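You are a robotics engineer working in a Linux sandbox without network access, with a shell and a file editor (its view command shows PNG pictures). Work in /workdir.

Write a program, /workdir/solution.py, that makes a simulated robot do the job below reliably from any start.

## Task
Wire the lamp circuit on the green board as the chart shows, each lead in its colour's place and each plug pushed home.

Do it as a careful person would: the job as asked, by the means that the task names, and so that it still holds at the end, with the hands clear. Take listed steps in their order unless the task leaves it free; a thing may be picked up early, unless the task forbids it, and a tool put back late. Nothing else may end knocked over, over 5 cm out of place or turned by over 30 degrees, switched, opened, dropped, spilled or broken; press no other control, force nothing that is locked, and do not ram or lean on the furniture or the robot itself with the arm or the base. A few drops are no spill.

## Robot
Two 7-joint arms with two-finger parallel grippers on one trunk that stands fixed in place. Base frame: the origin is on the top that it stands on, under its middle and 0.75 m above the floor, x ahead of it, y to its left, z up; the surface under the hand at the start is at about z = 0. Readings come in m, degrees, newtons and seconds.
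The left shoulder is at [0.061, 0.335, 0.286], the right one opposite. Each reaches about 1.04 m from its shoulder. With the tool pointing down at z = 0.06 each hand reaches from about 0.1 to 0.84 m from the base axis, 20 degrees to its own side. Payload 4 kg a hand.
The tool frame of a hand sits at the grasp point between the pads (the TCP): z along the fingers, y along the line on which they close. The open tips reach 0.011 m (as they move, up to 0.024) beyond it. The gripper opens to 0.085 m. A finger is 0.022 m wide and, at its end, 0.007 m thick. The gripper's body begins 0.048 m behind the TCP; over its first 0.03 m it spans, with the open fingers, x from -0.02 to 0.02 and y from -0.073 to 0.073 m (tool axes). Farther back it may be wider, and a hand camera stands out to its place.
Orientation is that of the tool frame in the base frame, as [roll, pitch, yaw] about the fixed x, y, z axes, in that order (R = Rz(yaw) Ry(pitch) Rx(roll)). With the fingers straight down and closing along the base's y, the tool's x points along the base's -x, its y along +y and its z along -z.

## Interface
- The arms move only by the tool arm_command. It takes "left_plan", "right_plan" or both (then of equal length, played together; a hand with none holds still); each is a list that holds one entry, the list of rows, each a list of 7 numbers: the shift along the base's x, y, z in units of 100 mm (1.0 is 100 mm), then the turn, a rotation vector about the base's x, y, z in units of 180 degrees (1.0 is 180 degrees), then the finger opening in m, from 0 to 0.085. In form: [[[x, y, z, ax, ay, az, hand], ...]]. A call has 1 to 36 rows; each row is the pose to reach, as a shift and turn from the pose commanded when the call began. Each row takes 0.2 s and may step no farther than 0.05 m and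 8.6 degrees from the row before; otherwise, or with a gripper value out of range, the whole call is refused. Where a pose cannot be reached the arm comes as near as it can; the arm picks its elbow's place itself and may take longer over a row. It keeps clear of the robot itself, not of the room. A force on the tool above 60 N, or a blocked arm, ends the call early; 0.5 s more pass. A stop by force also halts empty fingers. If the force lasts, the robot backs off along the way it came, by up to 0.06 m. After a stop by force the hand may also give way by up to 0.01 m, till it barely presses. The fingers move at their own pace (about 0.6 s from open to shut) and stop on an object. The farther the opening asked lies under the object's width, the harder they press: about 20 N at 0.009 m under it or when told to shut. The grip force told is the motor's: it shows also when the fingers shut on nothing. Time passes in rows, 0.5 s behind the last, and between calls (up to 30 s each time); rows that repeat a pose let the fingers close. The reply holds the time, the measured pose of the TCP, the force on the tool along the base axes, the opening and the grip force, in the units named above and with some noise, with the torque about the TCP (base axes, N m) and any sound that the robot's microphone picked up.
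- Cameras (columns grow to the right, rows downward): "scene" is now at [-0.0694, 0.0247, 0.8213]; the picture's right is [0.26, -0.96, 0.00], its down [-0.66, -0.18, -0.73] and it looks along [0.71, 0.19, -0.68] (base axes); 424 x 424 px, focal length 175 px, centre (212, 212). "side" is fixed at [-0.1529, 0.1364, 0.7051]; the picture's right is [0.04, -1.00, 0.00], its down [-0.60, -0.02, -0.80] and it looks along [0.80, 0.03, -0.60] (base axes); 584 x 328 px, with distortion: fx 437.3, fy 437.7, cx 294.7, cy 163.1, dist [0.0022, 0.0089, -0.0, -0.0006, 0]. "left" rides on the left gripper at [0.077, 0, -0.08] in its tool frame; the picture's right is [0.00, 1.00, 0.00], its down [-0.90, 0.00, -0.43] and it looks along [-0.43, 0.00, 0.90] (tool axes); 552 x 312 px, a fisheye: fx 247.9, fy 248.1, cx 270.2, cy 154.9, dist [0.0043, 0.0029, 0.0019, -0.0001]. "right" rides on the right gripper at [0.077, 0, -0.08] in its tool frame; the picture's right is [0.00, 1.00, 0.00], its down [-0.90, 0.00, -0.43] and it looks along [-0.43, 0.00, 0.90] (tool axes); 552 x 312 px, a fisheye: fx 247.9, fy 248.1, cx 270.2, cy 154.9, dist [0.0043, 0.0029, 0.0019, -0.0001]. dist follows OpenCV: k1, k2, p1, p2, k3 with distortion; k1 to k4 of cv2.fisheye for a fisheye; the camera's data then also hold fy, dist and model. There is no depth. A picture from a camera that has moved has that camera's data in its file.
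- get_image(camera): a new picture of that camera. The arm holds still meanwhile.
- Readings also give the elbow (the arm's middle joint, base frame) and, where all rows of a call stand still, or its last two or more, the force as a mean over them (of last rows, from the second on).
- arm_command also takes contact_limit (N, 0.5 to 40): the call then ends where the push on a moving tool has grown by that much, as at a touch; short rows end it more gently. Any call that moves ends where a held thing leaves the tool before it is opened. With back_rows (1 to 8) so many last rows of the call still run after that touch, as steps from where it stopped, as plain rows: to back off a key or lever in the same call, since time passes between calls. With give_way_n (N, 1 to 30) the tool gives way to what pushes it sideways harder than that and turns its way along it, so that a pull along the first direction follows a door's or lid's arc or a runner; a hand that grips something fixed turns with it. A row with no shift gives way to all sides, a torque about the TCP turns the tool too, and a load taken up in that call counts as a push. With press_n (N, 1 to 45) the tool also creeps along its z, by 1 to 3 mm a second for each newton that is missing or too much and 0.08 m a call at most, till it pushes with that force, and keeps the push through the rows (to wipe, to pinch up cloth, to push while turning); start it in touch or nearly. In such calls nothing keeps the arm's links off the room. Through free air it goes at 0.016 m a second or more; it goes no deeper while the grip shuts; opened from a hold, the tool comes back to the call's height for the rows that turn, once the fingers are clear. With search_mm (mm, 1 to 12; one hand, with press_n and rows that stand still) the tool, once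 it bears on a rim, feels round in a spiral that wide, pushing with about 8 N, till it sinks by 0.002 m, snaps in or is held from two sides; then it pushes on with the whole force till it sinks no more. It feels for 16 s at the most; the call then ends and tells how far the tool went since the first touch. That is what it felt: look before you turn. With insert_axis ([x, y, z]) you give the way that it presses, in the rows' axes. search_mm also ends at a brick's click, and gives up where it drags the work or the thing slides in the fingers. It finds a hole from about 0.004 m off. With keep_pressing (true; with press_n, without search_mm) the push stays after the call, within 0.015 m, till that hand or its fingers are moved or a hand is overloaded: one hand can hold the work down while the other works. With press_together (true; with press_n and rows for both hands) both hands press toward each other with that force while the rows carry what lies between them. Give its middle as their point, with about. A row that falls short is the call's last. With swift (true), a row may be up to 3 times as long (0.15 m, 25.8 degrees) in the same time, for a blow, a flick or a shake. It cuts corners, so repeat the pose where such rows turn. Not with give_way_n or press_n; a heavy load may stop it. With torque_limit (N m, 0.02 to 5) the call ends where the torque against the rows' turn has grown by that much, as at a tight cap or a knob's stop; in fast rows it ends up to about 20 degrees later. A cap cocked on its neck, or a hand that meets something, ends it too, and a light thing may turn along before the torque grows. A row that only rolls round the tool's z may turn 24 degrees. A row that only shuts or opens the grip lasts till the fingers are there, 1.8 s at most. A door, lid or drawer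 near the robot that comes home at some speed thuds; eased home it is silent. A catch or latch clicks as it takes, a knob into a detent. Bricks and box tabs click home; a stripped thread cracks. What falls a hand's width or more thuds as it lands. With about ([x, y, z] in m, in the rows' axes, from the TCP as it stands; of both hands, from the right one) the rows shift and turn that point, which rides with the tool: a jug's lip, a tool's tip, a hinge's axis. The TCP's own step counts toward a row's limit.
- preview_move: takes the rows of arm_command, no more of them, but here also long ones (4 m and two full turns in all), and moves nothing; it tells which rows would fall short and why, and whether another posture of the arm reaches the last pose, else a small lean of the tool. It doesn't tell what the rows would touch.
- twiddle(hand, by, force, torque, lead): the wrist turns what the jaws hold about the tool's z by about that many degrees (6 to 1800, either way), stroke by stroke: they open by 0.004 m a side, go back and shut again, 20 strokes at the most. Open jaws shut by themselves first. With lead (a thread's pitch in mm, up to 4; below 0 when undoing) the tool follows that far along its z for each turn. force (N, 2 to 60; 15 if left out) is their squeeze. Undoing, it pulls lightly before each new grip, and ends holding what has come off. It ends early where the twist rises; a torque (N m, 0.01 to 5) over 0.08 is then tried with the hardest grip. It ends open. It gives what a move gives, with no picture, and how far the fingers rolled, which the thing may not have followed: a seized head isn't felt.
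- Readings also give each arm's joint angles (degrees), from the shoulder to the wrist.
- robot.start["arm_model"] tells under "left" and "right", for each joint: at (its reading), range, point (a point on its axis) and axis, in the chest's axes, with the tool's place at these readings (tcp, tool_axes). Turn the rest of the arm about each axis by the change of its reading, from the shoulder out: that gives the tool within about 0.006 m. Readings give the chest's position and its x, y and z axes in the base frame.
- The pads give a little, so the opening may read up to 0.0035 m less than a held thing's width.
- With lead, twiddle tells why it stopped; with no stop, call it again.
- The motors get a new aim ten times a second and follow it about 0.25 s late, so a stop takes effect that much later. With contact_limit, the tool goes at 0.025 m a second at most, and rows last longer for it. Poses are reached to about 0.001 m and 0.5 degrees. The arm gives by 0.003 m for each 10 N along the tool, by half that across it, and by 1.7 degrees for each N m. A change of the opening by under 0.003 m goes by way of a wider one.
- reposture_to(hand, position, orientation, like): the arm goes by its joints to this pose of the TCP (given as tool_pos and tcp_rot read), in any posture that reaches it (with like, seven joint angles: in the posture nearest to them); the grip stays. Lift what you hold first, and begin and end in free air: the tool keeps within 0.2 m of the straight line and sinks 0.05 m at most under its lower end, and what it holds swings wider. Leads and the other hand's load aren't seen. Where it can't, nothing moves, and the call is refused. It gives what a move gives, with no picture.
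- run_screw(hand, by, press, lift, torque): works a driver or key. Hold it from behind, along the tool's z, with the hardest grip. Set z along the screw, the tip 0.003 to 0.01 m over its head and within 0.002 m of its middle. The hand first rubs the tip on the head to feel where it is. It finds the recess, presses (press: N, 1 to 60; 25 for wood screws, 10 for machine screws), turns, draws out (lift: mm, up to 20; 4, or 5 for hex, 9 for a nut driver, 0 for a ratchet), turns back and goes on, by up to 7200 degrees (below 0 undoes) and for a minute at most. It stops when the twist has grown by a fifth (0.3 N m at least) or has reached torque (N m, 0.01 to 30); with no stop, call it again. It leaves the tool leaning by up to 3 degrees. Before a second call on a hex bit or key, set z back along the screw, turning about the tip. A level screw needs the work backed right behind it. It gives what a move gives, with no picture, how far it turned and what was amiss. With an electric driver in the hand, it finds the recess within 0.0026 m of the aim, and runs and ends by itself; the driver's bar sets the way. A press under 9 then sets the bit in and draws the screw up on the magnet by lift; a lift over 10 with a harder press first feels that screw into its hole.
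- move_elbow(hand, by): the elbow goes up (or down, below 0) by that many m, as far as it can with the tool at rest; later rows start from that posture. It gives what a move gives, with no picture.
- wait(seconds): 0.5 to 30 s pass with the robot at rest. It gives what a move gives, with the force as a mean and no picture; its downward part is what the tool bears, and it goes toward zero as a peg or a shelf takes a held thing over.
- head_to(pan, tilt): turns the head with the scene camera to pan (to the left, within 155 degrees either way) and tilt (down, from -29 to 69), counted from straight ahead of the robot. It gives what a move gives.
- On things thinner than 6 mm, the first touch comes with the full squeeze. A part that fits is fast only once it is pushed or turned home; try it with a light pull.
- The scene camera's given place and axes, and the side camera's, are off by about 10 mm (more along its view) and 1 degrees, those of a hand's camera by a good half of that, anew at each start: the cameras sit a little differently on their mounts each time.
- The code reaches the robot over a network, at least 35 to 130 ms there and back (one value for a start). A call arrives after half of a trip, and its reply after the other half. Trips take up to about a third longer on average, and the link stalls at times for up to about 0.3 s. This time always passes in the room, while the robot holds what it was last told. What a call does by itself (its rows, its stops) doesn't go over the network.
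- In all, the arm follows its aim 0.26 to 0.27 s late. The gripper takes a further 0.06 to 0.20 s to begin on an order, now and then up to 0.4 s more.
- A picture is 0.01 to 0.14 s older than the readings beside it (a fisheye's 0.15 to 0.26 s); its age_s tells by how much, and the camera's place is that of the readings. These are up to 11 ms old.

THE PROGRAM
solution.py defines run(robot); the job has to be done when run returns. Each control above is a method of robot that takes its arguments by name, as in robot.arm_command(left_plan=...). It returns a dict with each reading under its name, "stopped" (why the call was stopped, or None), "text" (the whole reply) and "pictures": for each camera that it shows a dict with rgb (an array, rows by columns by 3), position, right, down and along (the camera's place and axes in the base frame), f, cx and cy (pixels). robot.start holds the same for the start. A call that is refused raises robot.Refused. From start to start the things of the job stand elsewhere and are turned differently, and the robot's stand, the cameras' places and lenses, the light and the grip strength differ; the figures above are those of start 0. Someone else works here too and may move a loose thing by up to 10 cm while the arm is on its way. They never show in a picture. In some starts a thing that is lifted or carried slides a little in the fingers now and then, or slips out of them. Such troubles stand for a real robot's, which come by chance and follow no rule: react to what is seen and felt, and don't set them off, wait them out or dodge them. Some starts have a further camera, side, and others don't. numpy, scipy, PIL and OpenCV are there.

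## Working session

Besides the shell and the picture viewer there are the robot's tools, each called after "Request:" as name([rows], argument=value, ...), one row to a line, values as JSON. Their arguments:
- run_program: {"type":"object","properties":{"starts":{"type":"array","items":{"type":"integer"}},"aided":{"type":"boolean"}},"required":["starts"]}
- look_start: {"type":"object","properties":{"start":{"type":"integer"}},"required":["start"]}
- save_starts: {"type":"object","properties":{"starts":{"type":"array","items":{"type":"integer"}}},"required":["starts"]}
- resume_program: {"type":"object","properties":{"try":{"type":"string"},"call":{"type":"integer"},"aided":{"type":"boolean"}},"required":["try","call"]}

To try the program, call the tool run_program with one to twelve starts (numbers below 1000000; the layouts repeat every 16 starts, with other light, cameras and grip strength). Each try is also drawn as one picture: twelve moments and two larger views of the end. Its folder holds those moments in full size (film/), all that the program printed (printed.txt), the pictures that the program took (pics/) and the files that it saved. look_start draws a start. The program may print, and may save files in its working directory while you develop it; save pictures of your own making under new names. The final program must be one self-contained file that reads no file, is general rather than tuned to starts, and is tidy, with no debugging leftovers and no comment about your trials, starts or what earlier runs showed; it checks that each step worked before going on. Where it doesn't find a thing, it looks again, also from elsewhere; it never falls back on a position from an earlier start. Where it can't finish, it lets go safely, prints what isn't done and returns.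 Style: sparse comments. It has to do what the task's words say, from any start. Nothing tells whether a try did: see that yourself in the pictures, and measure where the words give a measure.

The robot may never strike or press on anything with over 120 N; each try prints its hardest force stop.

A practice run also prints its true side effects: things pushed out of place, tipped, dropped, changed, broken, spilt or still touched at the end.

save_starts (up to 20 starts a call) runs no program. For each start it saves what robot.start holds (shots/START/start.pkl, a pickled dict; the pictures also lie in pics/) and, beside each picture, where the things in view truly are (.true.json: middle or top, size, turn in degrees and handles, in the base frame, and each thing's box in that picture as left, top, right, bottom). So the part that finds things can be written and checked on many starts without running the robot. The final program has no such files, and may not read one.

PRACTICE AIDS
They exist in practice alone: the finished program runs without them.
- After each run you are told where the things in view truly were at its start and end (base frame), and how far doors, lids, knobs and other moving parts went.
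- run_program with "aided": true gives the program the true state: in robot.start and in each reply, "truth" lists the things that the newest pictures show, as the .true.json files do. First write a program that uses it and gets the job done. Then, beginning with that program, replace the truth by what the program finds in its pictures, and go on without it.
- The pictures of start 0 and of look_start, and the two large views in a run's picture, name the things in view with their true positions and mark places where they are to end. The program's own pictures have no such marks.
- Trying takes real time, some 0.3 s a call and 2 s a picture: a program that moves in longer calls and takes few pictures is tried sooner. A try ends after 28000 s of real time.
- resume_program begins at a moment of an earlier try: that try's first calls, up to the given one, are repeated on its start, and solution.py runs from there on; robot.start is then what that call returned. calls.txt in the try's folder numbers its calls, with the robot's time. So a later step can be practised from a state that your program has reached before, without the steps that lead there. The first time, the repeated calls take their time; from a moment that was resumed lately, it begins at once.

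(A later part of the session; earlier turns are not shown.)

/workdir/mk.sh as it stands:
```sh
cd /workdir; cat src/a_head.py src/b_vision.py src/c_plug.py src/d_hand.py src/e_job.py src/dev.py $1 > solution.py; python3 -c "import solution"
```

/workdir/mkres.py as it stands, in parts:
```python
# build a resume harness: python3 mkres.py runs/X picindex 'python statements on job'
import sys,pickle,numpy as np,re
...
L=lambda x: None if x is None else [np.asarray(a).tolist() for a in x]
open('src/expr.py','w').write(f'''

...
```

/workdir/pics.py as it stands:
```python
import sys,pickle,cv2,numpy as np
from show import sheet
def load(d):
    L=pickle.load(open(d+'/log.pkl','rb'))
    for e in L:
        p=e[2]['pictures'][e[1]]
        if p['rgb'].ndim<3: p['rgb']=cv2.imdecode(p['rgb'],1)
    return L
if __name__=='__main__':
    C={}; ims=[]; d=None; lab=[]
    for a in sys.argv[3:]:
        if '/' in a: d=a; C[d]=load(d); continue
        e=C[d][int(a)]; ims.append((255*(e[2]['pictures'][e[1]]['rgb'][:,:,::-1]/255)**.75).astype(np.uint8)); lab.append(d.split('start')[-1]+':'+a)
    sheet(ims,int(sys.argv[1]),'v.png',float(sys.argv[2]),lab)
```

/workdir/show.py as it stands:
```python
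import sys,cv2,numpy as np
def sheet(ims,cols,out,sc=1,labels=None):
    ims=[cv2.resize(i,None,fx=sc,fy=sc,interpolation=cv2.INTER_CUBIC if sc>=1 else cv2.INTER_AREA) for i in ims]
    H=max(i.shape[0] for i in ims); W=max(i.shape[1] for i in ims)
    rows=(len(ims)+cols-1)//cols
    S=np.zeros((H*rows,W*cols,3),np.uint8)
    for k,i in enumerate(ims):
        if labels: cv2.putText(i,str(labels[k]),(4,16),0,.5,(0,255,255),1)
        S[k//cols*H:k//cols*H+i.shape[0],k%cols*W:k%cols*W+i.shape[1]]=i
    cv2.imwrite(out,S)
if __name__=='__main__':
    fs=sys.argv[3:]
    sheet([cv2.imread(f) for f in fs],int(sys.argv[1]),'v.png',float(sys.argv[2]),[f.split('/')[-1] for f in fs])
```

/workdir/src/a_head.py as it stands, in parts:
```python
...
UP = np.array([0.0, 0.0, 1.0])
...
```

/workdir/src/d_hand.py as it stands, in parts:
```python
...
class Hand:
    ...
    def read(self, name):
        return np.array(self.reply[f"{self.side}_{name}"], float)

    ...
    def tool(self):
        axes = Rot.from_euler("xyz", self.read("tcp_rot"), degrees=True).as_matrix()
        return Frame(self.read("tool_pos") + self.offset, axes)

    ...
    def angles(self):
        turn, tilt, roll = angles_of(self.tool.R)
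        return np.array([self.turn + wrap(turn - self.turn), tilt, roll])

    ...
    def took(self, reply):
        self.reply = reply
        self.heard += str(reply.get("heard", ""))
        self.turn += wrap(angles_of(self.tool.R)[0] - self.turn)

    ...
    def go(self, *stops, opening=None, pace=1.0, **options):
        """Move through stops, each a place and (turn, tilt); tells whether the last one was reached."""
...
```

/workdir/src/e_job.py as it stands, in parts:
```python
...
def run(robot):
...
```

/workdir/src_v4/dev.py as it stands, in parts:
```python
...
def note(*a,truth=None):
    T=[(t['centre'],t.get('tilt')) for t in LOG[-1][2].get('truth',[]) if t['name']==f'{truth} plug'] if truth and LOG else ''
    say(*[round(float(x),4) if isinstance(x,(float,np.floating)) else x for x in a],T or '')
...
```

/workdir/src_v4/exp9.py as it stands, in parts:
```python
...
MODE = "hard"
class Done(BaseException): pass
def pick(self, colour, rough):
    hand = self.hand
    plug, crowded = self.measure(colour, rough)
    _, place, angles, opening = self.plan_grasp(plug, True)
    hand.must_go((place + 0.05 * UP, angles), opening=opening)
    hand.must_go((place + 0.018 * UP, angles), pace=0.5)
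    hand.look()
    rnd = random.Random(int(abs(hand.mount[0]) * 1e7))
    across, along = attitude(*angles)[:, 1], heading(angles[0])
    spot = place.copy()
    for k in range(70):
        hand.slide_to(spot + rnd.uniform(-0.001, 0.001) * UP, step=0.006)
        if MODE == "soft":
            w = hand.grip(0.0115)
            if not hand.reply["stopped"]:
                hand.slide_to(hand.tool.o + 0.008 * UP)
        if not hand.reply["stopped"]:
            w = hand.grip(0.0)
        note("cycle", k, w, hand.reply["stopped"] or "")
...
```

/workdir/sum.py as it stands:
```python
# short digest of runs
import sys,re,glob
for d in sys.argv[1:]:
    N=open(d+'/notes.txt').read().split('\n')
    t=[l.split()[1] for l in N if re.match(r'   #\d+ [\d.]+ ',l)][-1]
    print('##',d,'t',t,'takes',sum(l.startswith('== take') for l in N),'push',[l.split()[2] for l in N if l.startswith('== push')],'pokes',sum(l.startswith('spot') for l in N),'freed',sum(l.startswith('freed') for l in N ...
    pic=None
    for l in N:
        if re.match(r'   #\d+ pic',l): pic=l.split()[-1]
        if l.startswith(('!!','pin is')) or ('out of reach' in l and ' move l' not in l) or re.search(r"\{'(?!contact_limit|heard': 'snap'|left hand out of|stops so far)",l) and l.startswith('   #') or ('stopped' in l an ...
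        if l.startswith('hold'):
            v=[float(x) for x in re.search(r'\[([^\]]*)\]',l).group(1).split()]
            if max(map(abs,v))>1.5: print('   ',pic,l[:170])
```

Request:
run_program(starts=[208,209,213,215,216,218,219,220,221,222,226,233])

```text
start 208: the program ran to its end; ended at 451 s after 211 calls; force stops 0; side effects: none; picture: runs/038_start208/film.png
truly, at the start (base frame, m): red lead middle [0.683, 0.278, 0.003]; red plug middle [0.545, 0.118, 0.006], turned -76.0 degrees; red plug middle [0.822, 0.439, 0.006], turned -79.0 degrees; yellow lead middle [0.533, 0.177, 0.003]; yellow plug middle [0.396, 0.015, 0.006], turned -100.0 degrees; yellow plug middle [0.67, 0.339, 0.006], turned -106.0 degrees; blue lead middle [0.541, 0.29, 0.003]; blue plug middle [0.402, 0.13, 0.006], turned -126.0 degrees; blue plug middle [0.68, 0.45, 0.006], turned -64.0 degrees; slide switch middle [0.412, 0.403, 0.044], slid to 0.0 (shut 0.0, open 0.014); circuit board middle [0.44, 0.39, 0.033], turned 42.0 degrees; wiring chart middle [0.237, 0.558, 0.133], turned 43.0 degrees
truly, at the end (base frame, m): red lead middle [0.372, 0.332, 0.081]; red plug middle [0.349, 0.29, 0.045], turned -138.0 degrees; red plug middle [0.455, 0.322, 0.045], turned 85.0 degrees; yellow lead middle [0.498, 0.446, 0.116]; yellow plug middle [0.499, 0.363, 0.045], turned -95.0 degrees; yellow plug middle [0.532, 0.406, 0.045], turned 165.0 degrees; blue lead middle [0.484, 0.363, 0.089]; blue plug middle [0.384, 0.252, 0.045], turned -95.0 degrees; blue plug middle [0.574, 0.444, 0.045], turned 107.0 degrees; slide switch middle [0.413, 0.403, 0.044], slid to 0.0 (shut 0.0, open 0.014); circuit board middle [0.44, 0.39, 0.033], turned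 42.0 degrees
truly, parts that move: slide switch slides from 0 (shut) to 14 (open) mm: 0 at the start, 0 to 0 on the way, 0 at the end
All six plugs are home.

start 209: the program ran to its end; ended at 418 s after 198 calls; force stops 0; side effects: none; picture: runs/038_start209/film.png
truly, at the start (base frame, m): red lead middle [0.638, 0.263, 0.003]; red plug middle [0.484, 0.118, 0.006], turned -82.0 degrees; red plug middle [0.793, 0.408, 0.006], turned -86.0 degrees; yellow lead middle [0.68, 0.37, 0.003]; yellow plug middle [0.529, 0.222, 0.006], turned -105.0 degrees; yellow plug middle [0.832, 0.518, 0.006], turned -111.0 degrees; blue lead middle [0.573, 0.376, 0.003]; blue plug middle [0.423, 0.226, 0.006], turned -130.0 degrees; blue plug middle [0.723, 0.526, 0.006], turned -68.0 degrees; slide switch middle [0.45, 0.454, 0.044], slid to 0.0 (shut 0.0, open 0.014); circuit board middle [0.478, 0.443, 0.033], turned 46.0 degrees; wiring chart middle [0.267, 0.562, 0.133], turned 44.0 degrees
truly, at the end (base frame, m): red lead middle [0.419, 0.421, 0.103]; red plug middle [0.393, 0.338, 0.045], turned -94.0 degrees; red plug middle [0.497, 0.377, 0.045], turned 85.0 degrees; yellow lead middle [0.512, 0.501, 0.078]; yellow plug middle [0.539, 0.42, 0.045], turned -95.0 degrees; yellow plug middle [0.568, 0.465, 0.045], turned 85.0 degrees; blue lead middle [0.489, 0.436, 0.107]; blue plug middle [0.431, 0.302, 0.045], turned -49.0 degrees; blue plug middle [0.608, 0.506, 0.045], turned 105.0 degrees; slide switch middle [0.45, 0.454, 0.044], slid to -0.0 (shut 0.0, open 0.014); circuit board middle [0.478, 0.443, 0.033], turned 46.0 degrees
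truly, parts that move: slide switch slides from 0 (shut) to 14 (open) mm: 0 at the start, 0 to 0 on the way, -0 at the end
All six plugs are home.

start 213: the program ran to its end; ended at 455 s after 217 calls; force stops 0; side effects: none; picture: runs/038_start213/film.png
truly, at the start (base frame, m): red lead middle [0.634, 0.231, 0.003]; red plug middle [0.475, 0.092, 0.006], turned -80.0 degrees; red plug middle [0.791, 0.372, 0.006], turned -79.0 degrees; yellow lead middle [0.563, 0.174, 0.004]; yellow plug middle [0.394, 0.047, 0.006], turned 158.0 degrees; yellow plug middle [0.741, 0.288, 0.006], turned -151.0 degrees; blue lead middle [0.533, 0.278, 0.003]; blue plug middle [0.376, 0.135, 0.006], turned -133.0 degrees; blue plug middle [0.69, 0.42, 0.006], turned -71.0 degrees; wiring chart middle [0.314, 0.586, 0.133], turned 50.0 degrees; slide switch middle [0.406, 0.39, 0.044], slid to 0.0 (shut 0.0, open 0.014); circuit board middle [0.435, 0.381, 0.033], turned 48.0 degrees
truly, at the end (base frame, m): red lead middle [0.379, 0.357, 0.1]; red plug middle [0.354, 0.272, 0.045], turned -94.0 degrees; red plug middle [0.456, 0.315, 0.045], turned 85.0 degrees; yellow lead middle [0.514, 0.451, 0.105]; yellow plug middle [0.496, 0.359, 0.045], turned -94.0 degrees; yellow plug middle [0.524, 0.405, 0.045], turned 125.0 degrees; blue lead middle [0.482, 0.36, 0.085]; blue plug middle [0.393, 0.237, 0.045], turned -95.0 degrees; blue plug middle [0.562, 0.448, 0.045], turned 111.0 degrees; slide switch middle [0.406, 0.39, 0.044], slid to 0.0 (shut 0.0, open 0.014); circuit board middle [0.435, 0.381, 0.033], turned 48.0 degrees
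truly, parts that move: slide switch slides from 0 (shut) to 14 (open) mm: 0 at the start, 0 to 0 on the way, 0 at the end
All six plugs are home.

start 215: the program ran to its end; ended at 423 s after 208 calls; force stops 0; side effects: none; picture: runs/038_start215/film.png
truly, at the start (base frame, m): red lead middle [0.704, 0.313, 0.003]; red plug middle [0.556, 0.162, 0.006], turned -79.0 degrees; red plug middle [0.852, 0.464, 0.006], turned -83.0 degrees; yellow lead middle [0.643, 0.32, 0.003]; yellow plug middle [0.494, 0.17, 0.006], turned -104.0 degrees; yellow plug middle [0.793, 0.471, 0.006], turned -110.0 degrees; blue lead middle [0.563, 0.292, 0.003]; blue plug middle [0.408, 0.147, 0.006], turned -132.0 degrees; blue plug middle [0.718, 0.436, 0.006], turned -70.0 degrees; wiring chart middle [0.253, 0.556, 0.133], turned 48.0 degrees; slide switch middle [0.509, 0.46, 0.044], slid to 0.0 (shut 0.0, open 0.014); circuit board middle [0.537, 0.448, 0.033], turned 43.0 degrees
truly, at the end (base frame, m): red lead middle [0.476, 0.427, 0.105]; red plug middle [0.447, 0.347, 0.045], turned -94.0 degrees; red plug middle [0.553, 0.38, 0.045], turned 85.0 degrees; yellow lead middle [0.57, 0.5, 0.08]; yellow plug middle [0.596, 0.421, 0.045], turned -94.0 degrees; yellow plug middle [0.628, 0.464, 0.045], turned 86.0 degrees; blue lead middle [0.581, 0.421, 0.088]; blue plug middle [0.482, 0.309, 0.045], turned -95.0 degrees; blue plug middle [0.67, 0.503, 0.045], turned 105.0 degrees; slide switch middle [0.509, 0.46, 0.044], slid to 0.0 (shut 0.0, open 0.014); circuit board middle [0.537, 0.448, 0.033], turned 43.0 degrees
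truly, parts that move: slide switch slides from 0 (shut) to 14 (open) mm: 0 at the start, 0 to 0 on the way, 0 at the end
All six plugs are home.

start 216: the program ran to its end; ended at 422 s after 208 calls; force stops 0; side effects: none; picture: runs/038_start216/film.png
truly, at the start (base frame, m): red lead middle [0.728, 0.287, 0.003]; red plug middle [0.581, 0.134, 0.006], turned -79.0 degrees; red plug middle [0.875, 0.44, 0.006], turned -83.0 degrees; yellow lead middle [0.58, 0.32, 0.004]; yellow plug middle [0.388, 0.231, 0.006], turned -117.0 degrees; yellow plug middle [0.765, 0.421, 0.006], turned 130.0 degrees; blue lead middle [0.648, 0.413, 0.003]; blue plug middle [0.537, 0.236, 0.006], turned -70.0 degrees; blue plug middle [0.758, 0.59, 0.006], turned -62.0 degrees; wiring chart middle [0.293, 0.557, 0.133], turned 43.0 degrees; circuit board middle [0.534, 0.464, 0.033], turned 51.0 degrees
truly, at the end (base frame, m): red lead middle [0.48, 0.438, 0.083]; red plug middle [0.461, 0.351, 0.045], turned -94.0 degrees; red plug middle [0.561, 0.4, 0.045], turned 85.0 degrees; yellow lead middle [0.568, 0.501, 0.123]; yellow plug middle [0.598, 0.447, 0.045], turned -93.0 degrees; yellow plug middle [0.623, 0.495, 0.045], turned 77.0 degrees; blue lead middle [0.562, 0.444, 0.131]; blue plug middle [0.502, 0.319, 0.045], turned -4.0 degrees; blue plug middle [0.658, 0.539, 0.045], turned 110.0 degrees; slide switch middle [0.506, 0.472, 0.044], slid to 0.0 (shut 0.0, open 0.014); circuit board middle [0.535, 0.464, 0.033], turned 52.0 degrees
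truly, parts that move: slide switch slides from 0 (shut) to 14 (open) mm: 0 at the start, 0 to 0 on the way, 0 at the end
All six plugs are home.

start 218: the program ran to its end; ended at 470 s after 234 calls; force stops 0; side effects: none; picture: runs/038_start218/film.png
truly, at the start (base frame, m): red lead middle [0.668, 0.233, 0.003]; red plug middle [0.524, 0.078, 0.006], turned -78.0 degrees; red plug middle [0.813, 0.389, 0.006], turned -82.0 degrees; yellow lead middle [0.642, 0.305, 0.003]; yellow plug middle [0.502, 0.146, 0.006], turned -101.0 degrees; yellow plug middle [0.782, 0.464, 0.006], turned -107.0 degrees; blue lead middle [0.599, 0.34, 0.003]; blue plug middle [0.461, 0.179, 0.006], turned -126.0 degrees; blue plug middle [0.736, 0.502, 0.006], turned -63.0 degrees; wiring chart middle [0.258, 0.574, 0.133], turned 57.0 degrees; circuit board middle [0.511, 0.42, 0.033], turned 48.0 degrees
truly, at the end (base frame, m): red lead middle [0.452, 0.396, 0.101]; red plug middle [0.429, 0.313, 0.045], turned -94.0 degrees; red plug middle [0.532, 0.354, 0.045], turned 85.0 degrees; yellow lead middle [0.563, 0.485, 0.105]; yellow plug middle [0.572, 0.398, 0.045], turned -95.0 degrees; yellow plug middle [0.601, 0.444, 0.045], turned 165.0 degrees; blue lead middle [0.557, 0.393, 0.084]; blue plug middle [0.468, 0.277, 0.045], turned -94.0 degrees; blue plug middle [0.639, 0.486, 0.045], turned 110.0 degrees; slide switch middle [0.483, 0.43, 0.044], slid to 0.0 (shut 0.0, open 0.014); circuit board middle [0.511, 0.42, 0.033], turned 48.0 degrees
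truly, parts that move: slide switch slides from 0 (shut) to 14 (open) mm: 0 at the start, 0 to 0 on the way, 0 at the end
All six plugs are home.

start 219: the program ran to its end; ended at 547 s after 250 calls; force stops 0; side effects: none; picture: runs/038_start219/film.png
truly, at the start (base frame, m): red lead middle [0.741, 0.348, 0.003]; red plug middle [0.579, 0.212, 0.006], turned 143.0 degrees; red plug middle [0.895, 0.491, 0.006], turned -66.0 degrees; yellow lead middle [0.683, 0.291, 0.003]; yellow plug middle [0.554, 0.124, 0.006], turned -90.0 degrees; yellow plug middle [0.81, 0.46, 0.006], turned -99.0 degrees; blue lead middle [0.646, 0.391, 0.003]; blue plug middle [0.519, 0.221, 0.006], turned -122.0 degrees; blue plug middle [0.772, 0.562, 0.006], turned -59.0 degrees; wiring chart middle [0.399, 0.598, 0.133], turned 45.0 degrees; slide switch middle [0.484, 0.431, 0.044], slid to 0.0 (shut 0.0, open 0.014); circuit board middle [0.512, 0.42, 0.033], turned 46.0 degrees
truly, at the end (base frame, m): red lead middle [0.519, 0.35, 0.068]; red plug middle [0.531, 0.353, 0.045], turned 85.0 degrees; red plug middle [0.426, 0.315, 0.045], turned 83.0 degrees; yellow lead middle [0.573, 0.385, 0.058]; yellow plug middle [0.573, 0.396, 0.045], turned -95.0 degrees; yellow plug middle [0.603, 0.441, 0.045], turned 165.0 degrees; blue lead middle [0.523, 0.413, 0.105]; blue plug middle [0.464, 0.279, 0.045], turned -50.0 degrees; blue plug middle [0.643, 0.481, 0.045], turned 105.0 degrees; slide switch middle [0.484, 0.431, 0.044], slid to -0.0 (shut 0.0, open 0.014); circuit board middle [0.512, 0.42, 0.033], turned 46.0 degrees; wiring chart middle [0.399, 0.598, 0.133], turned 45.0 degrees
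truly, parts that move: slide switch slides from 0 (shut) to 14 (open) mm: 0 at the start, 0 to 0 on the way, -0 at the end
All six plugs are home.

start 220: the program ran to its end; ended at 454 s after 205 calls; force stops 0; side effects: none; picture: runs/038_start220/film.png
truly, at the start (base frame, m): red lead middle [0.689, 0.262, 0.003]; red plug middle [0.543, 0.108, 0.006], turned -79.0 degrees; red plug middle [0.835, 0.415, 0.006], turned -82.0 degrees; yellow lead middle [0.614, 0.303, 0.003]; yellow plug middle [0.488, 0.133, 0.006], turned -96.0 degrees; yellow plug middle [0.741, 0.473, 0.006], turned -102.0 degrees; blue lead middle [0.472, 0.263, 0.003]; blue plug middle [0.317, 0.118, 0.006], turned -132.0 degrees; blue plug middle [0.627, 0.408, 0.006], turned -70.0 degrees; wiring chart middle [0.273, 0.572, 0.133], turned 53.0 degrees; slide switch middle [0.409, 0.415, 0.044], slid to 0.0 (shut 0.0, open 0.014); circuit board middle [0.437, 0.403, 0.033], turned 43.0 degrees
truly, at the end (base frame, m): red lead middle [0.371, 0.345, 0.084]; red plug middle [0.346, 0.302, 0.045], turned -139.0 degrees; red plug middle [0.452, 0.335, 0.045], turned 85.0 degrees; yellow lead middle [0.512, 0.466, 0.106]; yellow plug middle [0.496, 0.376, 0.045], turned -94.0 degrees; yellow plug middle [0.528, 0.42, 0.045], turned 121.0 degrees; blue lead middle [0.481, 0.377, 0.087]; blue plug middle [0.382, 0.264, 0.045], turned -95.0 degrees; blue plug middle [0.569, 0.459, 0.045], turned 106.0 degrees; slide switch middle [0.409, 0.415, 0.044], slid to -0.0 (shut 0.0, open 0.014); circuit board middle [0.437, 0.403, 0.033], turned 43.0 degrees
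truly, parts that move: slide switch slides from 0 (shut) to 14 (open) mm: 0 at the start, 0 to 0 on the way, -0 at the end
All six plugs are home.

start 221: the program ran to its end; ended at 430 s after 214 calls; force stops 0; side effects: none; picture: runs/038_start221/film.png
truly, at the start (base frame, m): red lead middle [0.58, 0.175, 0.003]; red plug middle [0.443, 0.013, 0.006], turned -64.0 degrees; red plug middle [0.718, 0.336, 0.006], turned -65.0 degrees; yellow lead middle [0.653, 0.2, 0.003]; yellow plug middle [0.516, 0.038, 0.006], turned -100.0 degrees; yellow plug middle [0.789, 0.362, 0.006], turned -105.0 degrees; blue lead middle [0.616, 0.249, 0.003]; blue plug middle [0.467, 0.098, 0.006], turned -130.0 degrees; blue plug middle [0.764, 0.401, 0.006], turned -67.0 degrees; wiring chart middle [0.348, 0.602, 0.133], turned 38.0 degrees; circuit board middle [0.538, 0.403, 0.033], turned 54.0 degrees
truly, at the end (base frame, m): red lead middle [0.521, 0.36, 0.141]; red plug middle [0.468, 0.287, 0.045], turned -94.0 degrees; red plug middle [0.566, 0.339, 0.045], turned 85.0 degrees; yellow lead middle [0.611, 0.465, 0.135]; yellow plug middle [0.601, 0.388, 0.045], turned -94.0 degrees; yellow plug middle [0.625, 0.437, 0.045], turned 160.0 degrees; blue lead middle [0.596, 0.385, 0.088]; blue plug middle [0.511, 0.256, 0.045], turned -95.0 degrees; blue plug middle [0.658, 0.483, 0.045], turned 110.0 degrees; slide switch middle [0.509, 0.41, 0.044], slid to 0.0 (shut 0.0, open 0.014); circuit board middle [0.538, 0.403, 0.033], turned 54.0 degrees
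truly, parts that move: slide switch slides from 0 (shut) to 14 (open) mm: 0 at the start, 0 to 0 on the way, 0 at the end
Trying again: the fingers shut to 2 mm, not on the plug alone.
All six plugs are home.

start 222: the program ran to its end; ended at 496 s after 223 calls; force stops 0; side effects: none; picture: runs/038_start222/film.png
truly, at the start (base frame, m): red lead middle [0.636, 0.228, 0.003]; red plug middle [0.465, 0.104, 0.006], turned -89.0 degrees; red plug middle [0.808, 0.352, 0.006], turned -93.0 degrees; yellow lead middle [0.641, 0.427, 0.003]; yellow plug middle [0.503, 0.278, 0.006], turned -65.0 degrees; yellow plug middle [0.765, 0.591, 0.006], turned -71.0 degrees; blue lead middle [0.544, 0.377, 0.003]; blue plug middle [0.376, 0.248, 0.006], turned 123.0 degrees; blue plug middle [0.713, 0.504, 0.007], turned -139.0 degrees; wiring chart middle [0.297, 0.63, 0.133], turned 34.0 degrees; slide switch middle [0.485, 0.493, 0.044], slid to 0.0 (shut 0.0, open 0.014); circuit board middle [0.513, 0.481, 0.033], turned 44.0 degrees
truly, at the end (base frame, m): red lead middle [0.449, 0.46, 0.103]; red plug middle [0.424, 0.379, 0.045], turned -94.0 degrees; red plug middle [0.53, 0.414, 0.045], turned 85.0 degrees; yellow lead middle [0.629, 0.493, 0.072]; yellow plug middle [0.573, 0.456, 0.045], turned 83.0 degrees; yellow plug middle [0.604, 0.5, 0.045], turned 86.0 degrees; blue lead middle [0.555, 0.432, 0.077]; blue plug middle [0.461, 0.342, 0.045], turned -95.0 degrees; blue plug middle [0.645, 0.54, 0.045], turned 15.0 degrees; slide switch middle [0.485, 0.493, 0.044], slid to 0.0 (shut 0.0, open 0.014); circuit board middle [0.513, 0.481, 0.033], turned 44.0 degrees
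truly, parts that move: slide switch slides from 0 (shut) to 14 (open) mm: 0 at the start, 0 to 0 on the way, 0 at the end
All six plugs are home.

start 226: the program ran to its end; ended at 425 s after 203 calls; force stops 0; side effects: none; picture: runs/038_start226/film.png
truly, at the start (base frame, m): red lead middle [0.601, 0.23, 0.003]; red plug middle [0.417, 0.124, 0.006], turned -158.0 degrees; red plug middle [0.785, 0.335, 0.006], turned 179.0 degrees; yellow lead middle [0.629, 0.259, 0.004]; yellow plug middle [0.483, 0.111, 0.006], turned 156.0 degrees; yellow plug middle [0.772, 0.412, 0.006], turned -58.0 degrees; blue lead middle [0.595, 0.325, 0.003]; blue plug middle [0.432, 0.191, 0.006], turned -136.0 degrees; blue plug middle [0.759, 0.46, 0.006], turned -74.0 degrees; wiring chart middle [0.295, 0.61, 0.133], turned 42.0 degrees; slide switch middle [0.515, 0.484, 0.044], slid to 0.0 (shut 0.0, open 0.014); circuit board middle [0.542, 0.47, 0.033], turned 41.0 degrees
truly, at the end (base frame, m): red lead middle [0.471, 0.443, 0.116]; red plug middle [0.448, 0.373, 0.045], turned -50.0 degrees; red plug middle [0.555, 0.402, 0.045], turned 85.0 degrees; yellow lead middle [0.65, 0.504, 0.128]; yellow plug middle [0.6, 0.441, 0.045], turned -95.0 degrees; yellow plug middle [0.634, 0.484, 0.045], turned -64.0 degrees; blue lead middle [0.594, 0.441, 0.086]; blue plug middle [0.482, 0.334, 0.045], turned -95.0 degrees; blue plug middle [0.677, 0.521, 0.045], turned 100.0 degrees; slide switch middle [0.515, 0.484, 0.044], slid to 0.0 (shut 0.0, open 0.014); circuit board middle [0.542, 0.47, 0.033], turned 41.0 degrees
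truly, parts that move: slide switch slides from 0 (shut) to 14 (open) mm: 0 at the start, 0 to 0 on the way, 0 at the end
All six plugs are home.

start 233: the program ran to its end; ended at 434 s after 211 calls; force stops 0; side effects: none; picture: runs/038_start233/film.png
truly, at the start (base frame, m): red lead middle [0.668, 0.256, 0.003]; red plug middle [0.519, 0.105, 0.006], turned -79.0 degrees; red plug middle [0.816, 0.408, 0.006], turned -83.0 degrees; yellow lead middle [0.622, 0.288, 0.003]; yellow plug middle [0.481, 0.13, 0.006], turned -101.0 degrees; yellow plug middle [0.763, 0.446, 0.006], turned -107.0 degrees; blue lead middle [0.618, 0.376, 0.003]; blue plug middle [0.455, 0.24, 0.006], turned 21.0 degrees; blue plug middle [0.781, 0.511, 0.006], turned -73.0 degrees; slide switch middle [0.516, 0.486, 0.044], slid to 0.0 (shut 0.0, open 0.014); wiring chart middle [0.287, 0.555, 0.133], turned 42.0 degrees; circuit board middle [0.546, 0.478, 0.033], turned 51.0 degrees
truly, at the end (base frame, m): red lead middle [0.489, 0.451, 0.102]; red plug middle [0.47, 0.365, 0.045], turned -94.0 degrees; red plug middle [0.57, 0.413, 0.045], turned 86.0 degrees; yellow lead middle [0.597, 0.545, 0.111]; yellow plug middle [0.608, 0.46, 0.045], turned -95.0 degrees; yellow plug middle [0.634, 0.507, 0.045], turned 160.0 degrees; blue lead middle [0.594, 0.459, 0.087]; blue plug middle [0.511, 0.333, 0.045], turned -95.0 degrees; blue plug middle [0.67, 0.551, 0.045], turned 110.0 degrees; slide switch middle [0.516, 0.486, 0.044], slid to 0.0 (shut 0.0, open 0.014); circuit board middle [0.546, 0.478, 0.033], turned 51.0 degrees
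truly, parts that move: slide switch slides from 0 (shut) to 14 (open) mm: 0 at the start, 0 to 0 on the way, 0 at the end
All six plugs are home.
```

```bash
cd /workdir; python3 sum.py runs/038_start* | cut -c1-250; grep -h -A1 '^close look' runs/038_start*/notes.txt | grep stands | sed 's/\[ */[/' | awk '{gsub(/[\[\]]/,""); if ($7>1.6) print $2, $3, $4, $7}' | tr '\n' '|'
```

```text
## runs/038_start208 t 451.3 takes 6 push [] pokes 8 freed 0 lifts 1 gap 0.1114
    63 !! All six plugs are home.
## runs/038_start209 t 417.6 takes 6 push [] pokes 6 freed 0 lifts 3 gap 0.1171
    60 !! All six plugs are home.
## runs/038_start213 t 455.4 takes 6 push [] pokes 10 freed 0 lifts 2 gap 0.1036
    64 !! All six plugs are home.
## runs/038_start215 t 423.1 takes 6 push [] pokes 8 freed 0 lifts 1 gap 0.1024
    62 !! All six plugs are home.
## runs/038_start216 t 422.5 takes 6 push [] pokes 7 freed 2 lifts 4 gap 0.1073
    63 !! All six plugs are home.
## runs/038_start218 t 470.1 takes 6 push [] pokes 11 freed 0 lifts 5 gap 0.0726
    67 !! All six plugs are home.
## runs/038_start219 t 547.4 takes 6 push ['A'] pokes 11 freed 1 lifts 1 gap 0.1119
    47 pin is in True
    72 !! All six plugs are home.
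## runs/038_start220 t 454.2 takes 6 push [] pokes 6 freed 0 lifts 7 gap 0.0922
    38 hold 0.89 0.39 [0.   0.63 3.76] [0.3429 0.2662 0.0773] 89.3494 
    39 hold 0.84 0.83 [ 0.   -0.41 -3.61] [0.3464 0.3029 0.0697] 89.7152 
    61 !! All six plugs are home.
## runs/038_start221 t 430.4 takes 7 push [] pokes 6 freed 0 lifts 0 gap 0.1583
    35 !! Trying again: the fingers shut to 2 mm, not on the plug alone.
    64 !! All six plugs are home.
## runs/038_start222 t 495.6 takes 6 push [] pokes 8 freed 2 lifts 0 gap 0.1812
    65 hold 0.82 0.46 [-0.02 -0.49  2.53] [0.6456 0.5381 0.0644] 89.7082 
    69 !! All six plugs are home.
## runs/038_start226 t 424.8 takes 6 push [] pokes 6 freed 0 lifts 0 gap 0.1381
    62 !! All six plugs are home.
## runs/038_start233 t 434.4 takes 6 push [] pokes 7 freed 1 lifts 5 gap 0.0959
    62 !! All six plugs are home.
+ 0.64 0.97 1.8|A 0.44 0.92 6.2|A 0.57 0.92 1.8|+ 0.67 1.0 1.7|
```

```bash
cd /workdir && grep -B9 -A8 'elbow 0.07' runs/038_start218/notes.txt | grep -v seen | cut -c1-170; echo; grep -B6 -A3 'elbow 0.09[0-5]' runs/038_start220/notes.txt runs/038_start233/notes.txt -h | grep -v seen | cut -c1-170; echo; grep -B16 'shut to 2' runs/038_start221/notes.txt | grep -v elbow | cut -c1-170; python3 pics.py 3 1.1 runs/038_start221 33 34 35 37 38 39
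```

```text
   #52 136.7 arm_ l  [0.7749, 0.5221, 0.077] [-5 28  0] F [0.12, 0.36, -0.18] w 0.0402 0.0 q [-11  56  18  70 -46  38  56] e 0.5195  
elbow 0.0999 0.096 
   #53 pic left 17
measured 1.0 1.0 [0.8291 0.4677 0.0069] 0.4977 
grasp (0.0, array([0.8101, 0.47  , 0.0249]), (-6.827219678039, 50.0), 0.03) False 
   #54 138.9 arm_ l  [0.793, 0.4955, 0.0758] [-6 39  0] F [0.07, 0.25, -0.04] w 0.0307 0.0 q [-19  54   1  79 -58  18  76] e 0.5328  
elbow 0.0966 0.0969 
   #55 140.9 arm_ l  [0.81, 0.4718, 0.0755] [-7 50  0] F [0.36, 0.18, 0.1] w 0.0307 0.1 q [-43  67 -47  85 -56 -12 103] e 0.4535  
elbow 0.0726 0.0965 
   #56 146.5 move l  [0.8098, 0.471, 0.0752] [-7 50  0] F [0.2, 0.1, -0.2] w 0.0307 0.0 q [-29  58 -18  86  56 -11 -27] e 0.5121  
   #57 148.3 arm_ l  [0.8095, 0.4705, 0.0442] [-7 50  0] F [0.06, -0.07, -0.3] w 0.0307 0.1 q [-26  60 -13  85  52 -15 -25] e 0.4969  
elbow 0.0906 0.0954 
   #58 pic left 18
again [0.1568 0.4192 0.0084] 1.0 
   #59 150.5 arm_ l  [0.8102, 0.4704, 0.0245] [-7 50  0] F [0.18, 0.12, 0.1] w 0.0307 0.0 q [-25  62 -11  85  50 -18 -23] e 0.4814  
   #60 152.9 arm_ l  [0.8107, 0.4705, 0.0246] [-7 50  0] F [-0.03, 0.05, 0.01] w 0.0129 7.3 q [-25  62 -11  85  50 -17 -23] e 0.4814  
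   #61 154.5 arm_ l  [0.8107, 0.4706, 0.0246] [-7 50  0] F [0.09, 0.2, -0.4] w 0.0129 41.8 q [-25  62 -11  85  50 -17 -23] e 0.4814  

measured 1.0 0.93 [0.4974 0.0482 0.0071] 0.3511 
grasp (0.0, array([0.4919, 0.0665, 0.0249]), (-73.23291657747153, 50.0), 0.03) False 
   #109 253.2 arm_ l  [0.4628, 0.0783, 0.0764] [-74  39   0] F [0.32, 0.12, 0.1] w 0.03 0.2 q [-23  50 -48 123  -2   0  68] e 0.5547  
elbow 0.1067 0.1171 
   #110 258.5 move l  [0.4628, 0.0782, 0.0765] [-74  39   0] F [-0.1, -0.1, 0.3] w 0.03 0.0 q [-23  50 -48 123  -2   0  68] e 0.5547  
   #111 260.3 arm_ l  [0.4921, 0.0655, 0.0747] [-73  50   0] F [-0.06, -0.01, 0.32] w 0.03 0.0 q [-31  64 -56 121   5  -4  73] e 0.475  
elbow 0.0922 0.1171 
   #112 264.1 move l  [0.4918, 0.0654, 0.0746] [-73  50   0] F [1.2, 0.4, -0.1] w 0.03 0.0 q [-19  52 -35 121  78 -21  -6] e 0.5462  
   #113 265.9 arm_ l  [0.4916, 0.0656, 0.0421] [-73  50   0] F [-0.05, -0.19, -0.22] w 0.03 0.0 q [-16  56 -30 121  70 -25   4] e 0.5212  
elbow 0.108 0.1171 
--
   #54 pic left 17
measured 1.0 1.0 [0.8292 0.4882 0.0069] 0.5195 
grasp (0.0, array([0.8101, 0.4893, 0.0249]), (-3.3871215012119364, 50.0), 0.03) False 
   #55 142.1 arm_ l  [0.7937, 0.5161, 0.0773] [-4 39  0] F [0.26, -0.1, -0.34] w 0.0295 0.2 q [-16  55   9  78 -65  23  79] e 0.529  
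elbow 0.1243 0.1219 
   #56 144.2 arm_ l  [0.8104, 0.489, 0.0746] [-3 50  0] F [0.0, 0.13, 0.35] w 0.0295 0.1 q [-42  66 -44  85 -49 -13  92] e 0.4598  
elbow 0.0959 0.1223 
   #57 149.8 move l  [0.8103, 0.4887, 0.0743] [-3 50  0] F [-0.1, -0.1, -0.5] w 0.0295 0.0 q [-22  56  -5  86  57 -17 -38] e 0.5204  
   #58 151.5 arm_ l  [0.8098, 0.4882, 0.0425] [-3 50  0] F [0.1, -0.18, -0.1] w 0.0295 0.1 q [-20  60  -2  86  52 -21 -34] e 0.4997  
elbow 0.1206 0.1213 

   #107 238.2 arm_ l  [0.6617, 0.3767, 0.0799] [20 28  0] F [0.17, -0.16, -0.08] w 0.0409 0.1 q [  7  41  10 102  15  11 -35] e 0.6022  
   #108 pic left 34
measured 1.0 0.96 [0.7358 0.3483 0.007 ] -0.304 
grasp (-0.3, array([0.7178, 0.3419, 0.0279]), (19.560981941186782, 50.0), 0.023) True 
   #109 240.4 arm_ l  [0.6891, 0.3601, 0.0784] [20 39  0] F [0.07, 0.09, 0.24] w 0.0229 0.0 q [ 22  46  26 107  12  -5 -41] e 0.5775  
   #110 242.2 arm_ l  [0.7172, 0.3415, 0.0781] [19 50  0] F [0.26, -0.14, 0.16] w 0.0226 0.0 q [ 35  55  41 110   6 -19 -47] e 0.5222  
   #111 244.0 arm_ l  [0.7168, 0.3413, 0.0455] [19 50  0] F [0.19, 0.2, -0.04] w 0.0226 0.1 q [ 35  60  40 109   3 -22 -48] e 0.4956  
   #112 pic left 35
again [0.2303 0.705  0.0152] 1.0 
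   #113 246.1 arm_ l  [0.7183, 0.3416, 0.0272] [19 50  0] F [0.08, -0.11, 0.46] w 0.0226 0.1 q [ 35  62  40 108   2 -24 -48] e 0.4779  
   #114 247.7 arm_ l  [0.7184, 0.3417, 0.0274] [19 50  0] F [0.06, 0.49, 0.43] w 0.0116 0.0 q [ 35  62  40 108   2 -24 -48] e 0.4779  
   #115 249.2 arm_ l  [0.7184, 0.3416, 0.0275] [19 50  0] F [0.01, -0.09, 0.41] w 0.0024 20.4 q [ 35  62  40 108   2 -24 -48] e 0.4779  
!! Trying again: the fingers shut to 2 mm, not on the plug alone.
```

View /workdir/v.png

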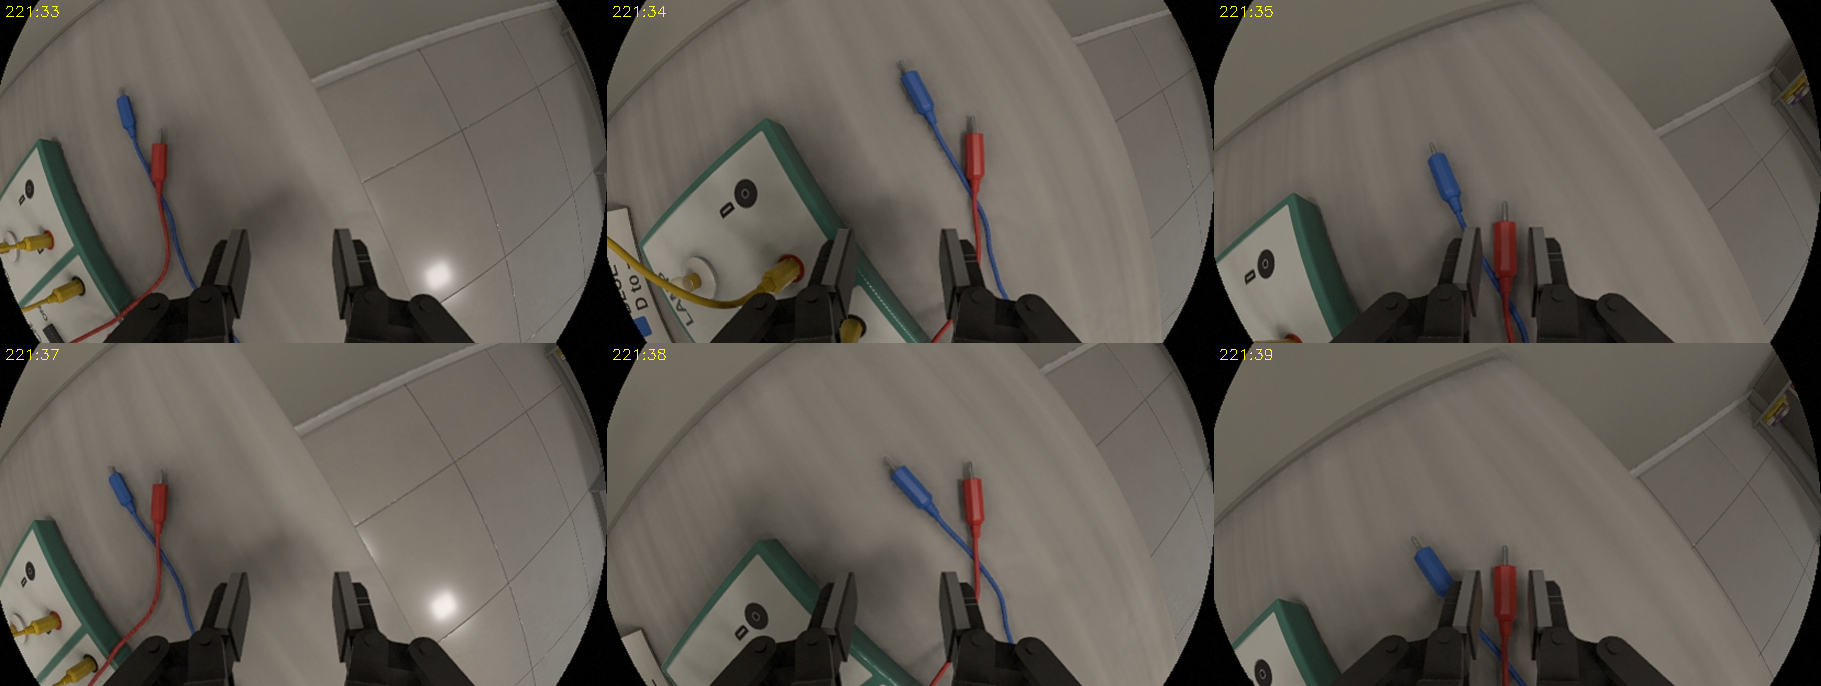

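```bash
cd /workdir && cat > mk12.py <<'E'
import sys,subprocess,re
d,pic=sys.argv[1],int(sys.argv[2])
N=open(d+'/notes.txt').read().split('\n'); i=[k for k,l in enumerate(N) if l.endswith(f'pic left {pic}')][0]
g=[l for l in N[i:] if l.startswith('grasp')][0]
m=re.search(r'array\((\[.*?\])\), (\(.*?\))',g)
subprocess.run(['python3','mkres.py',d,str(pic),f'trial(job,np.array({m[1]}),{m[2]})'])
open('src/expr.py','a').write('''
class Done(BaseException): pass
def trial(job,place,angles):
    h=job.hand; h.opening=0.03
    p0,r0,q0=h.read("tool_pos"),h.read("tcp_rot"),h.read("joint angles"); o0,a0=h.tool.o,h.angles[:2]
    for steps,pace in ((1,1),(1,0.3),(1,0.12),(4,1),(6,1),(6,0.3)):
        note("variant",steps,pace)
        for part in np.arange(1,steps+1)/steps:
            h.go((o0+part*(place+0.05*UP-o0),a0+part*(np.array(angles)-a0)),pace=pace)
        h.go((place+0.018*UP,angles),pace=0.5)
        h.go((o0+0.03*UP,a0))
        h.took(job.robot.reposture_to(hand="left",position=(p0+0.03*UP).tolist(),orientation=r0.tolist(),like=q0.tolist())); h.aim=h.read("tool_pos")
        h.go((o0,a0))
    raise Done
_run0=_run
def _run(robot):
    try: _run0(robot)
    except Done: pass
''')
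E
python3 mk12.py runs/038_start218 17 && sh mk.sh src/expr.py
```

```text
call 53
```

Request:
resume_program(try="038_start218", call=53)

```text
start 218: the program ran to its end; ended at 294 s after 64 calls; force stops 0; side effects: none; picture: runs/039_start218/film.png
truly, at the start (base frame, m): red lead middle [0.668, 0.233, 0.003]; red plug middle [0.524, 0.078, 0.006], turned -78.0 degrees; red plug middle [0.813, 0.389, 0.006], turned -82.0 degrees; yellow lead middle [0.642, 0.305, 0.003]; yellow plug middle [0.502, 0.146, 0.006], turned -101.0 degrees; yellow plug middle [0.782, 0.464, 0.006], turned -107.0 degrees; blue lead middle [0.599, 0.34, 0.003]; blue plug middle [0.461, 0.179, 0.006], turned -126.0 degrees; blue plug middle [0.736, 0.502, 0.006], turned -63.0 degrees; wiring chart middle [0.258, 0.574, 0.133], turned 57.0 degrees; circuit board middle [0.511, 0.42, 0.033], turned 48.0 degrees
truly, at the end (base frame, m): red lead middle [0.668, 0.233, 0.003]; red plug middle [0.524, 0.078, 0.006], turned -78.0 degrees; red plug middle [0.813, 0.389, 0.006], turned -82.0 degrees; yellow lead middle [0.656, 0.475, 0.056]; yellow plug middle [0.573, 0.398, 0.045], turned -95.0 degrees; yellow plug middle [0.83, 0.469, 0.006], turned -97.0 degrees; blue lead middle [0.599, 0.34, 0.003]; blue plug middle [0.461, 0.179, 0.006], turned -126.0 degrees; blue plug middle [0.736, 0.502, 0.006], turned -38.0 degrees; circuit board middle [0.511, 0.42, 0.033], turned 48.0 degrees; slide switch middle [0.483, 0.43, 0.044], slid to 0.0 (shut 0.0, open 0.014)
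truly, parts that move: slide switch slides from 0 (shut) to 14 (open) mm: 0 at the start, 0 to 0 on the way, 0 at the end
```

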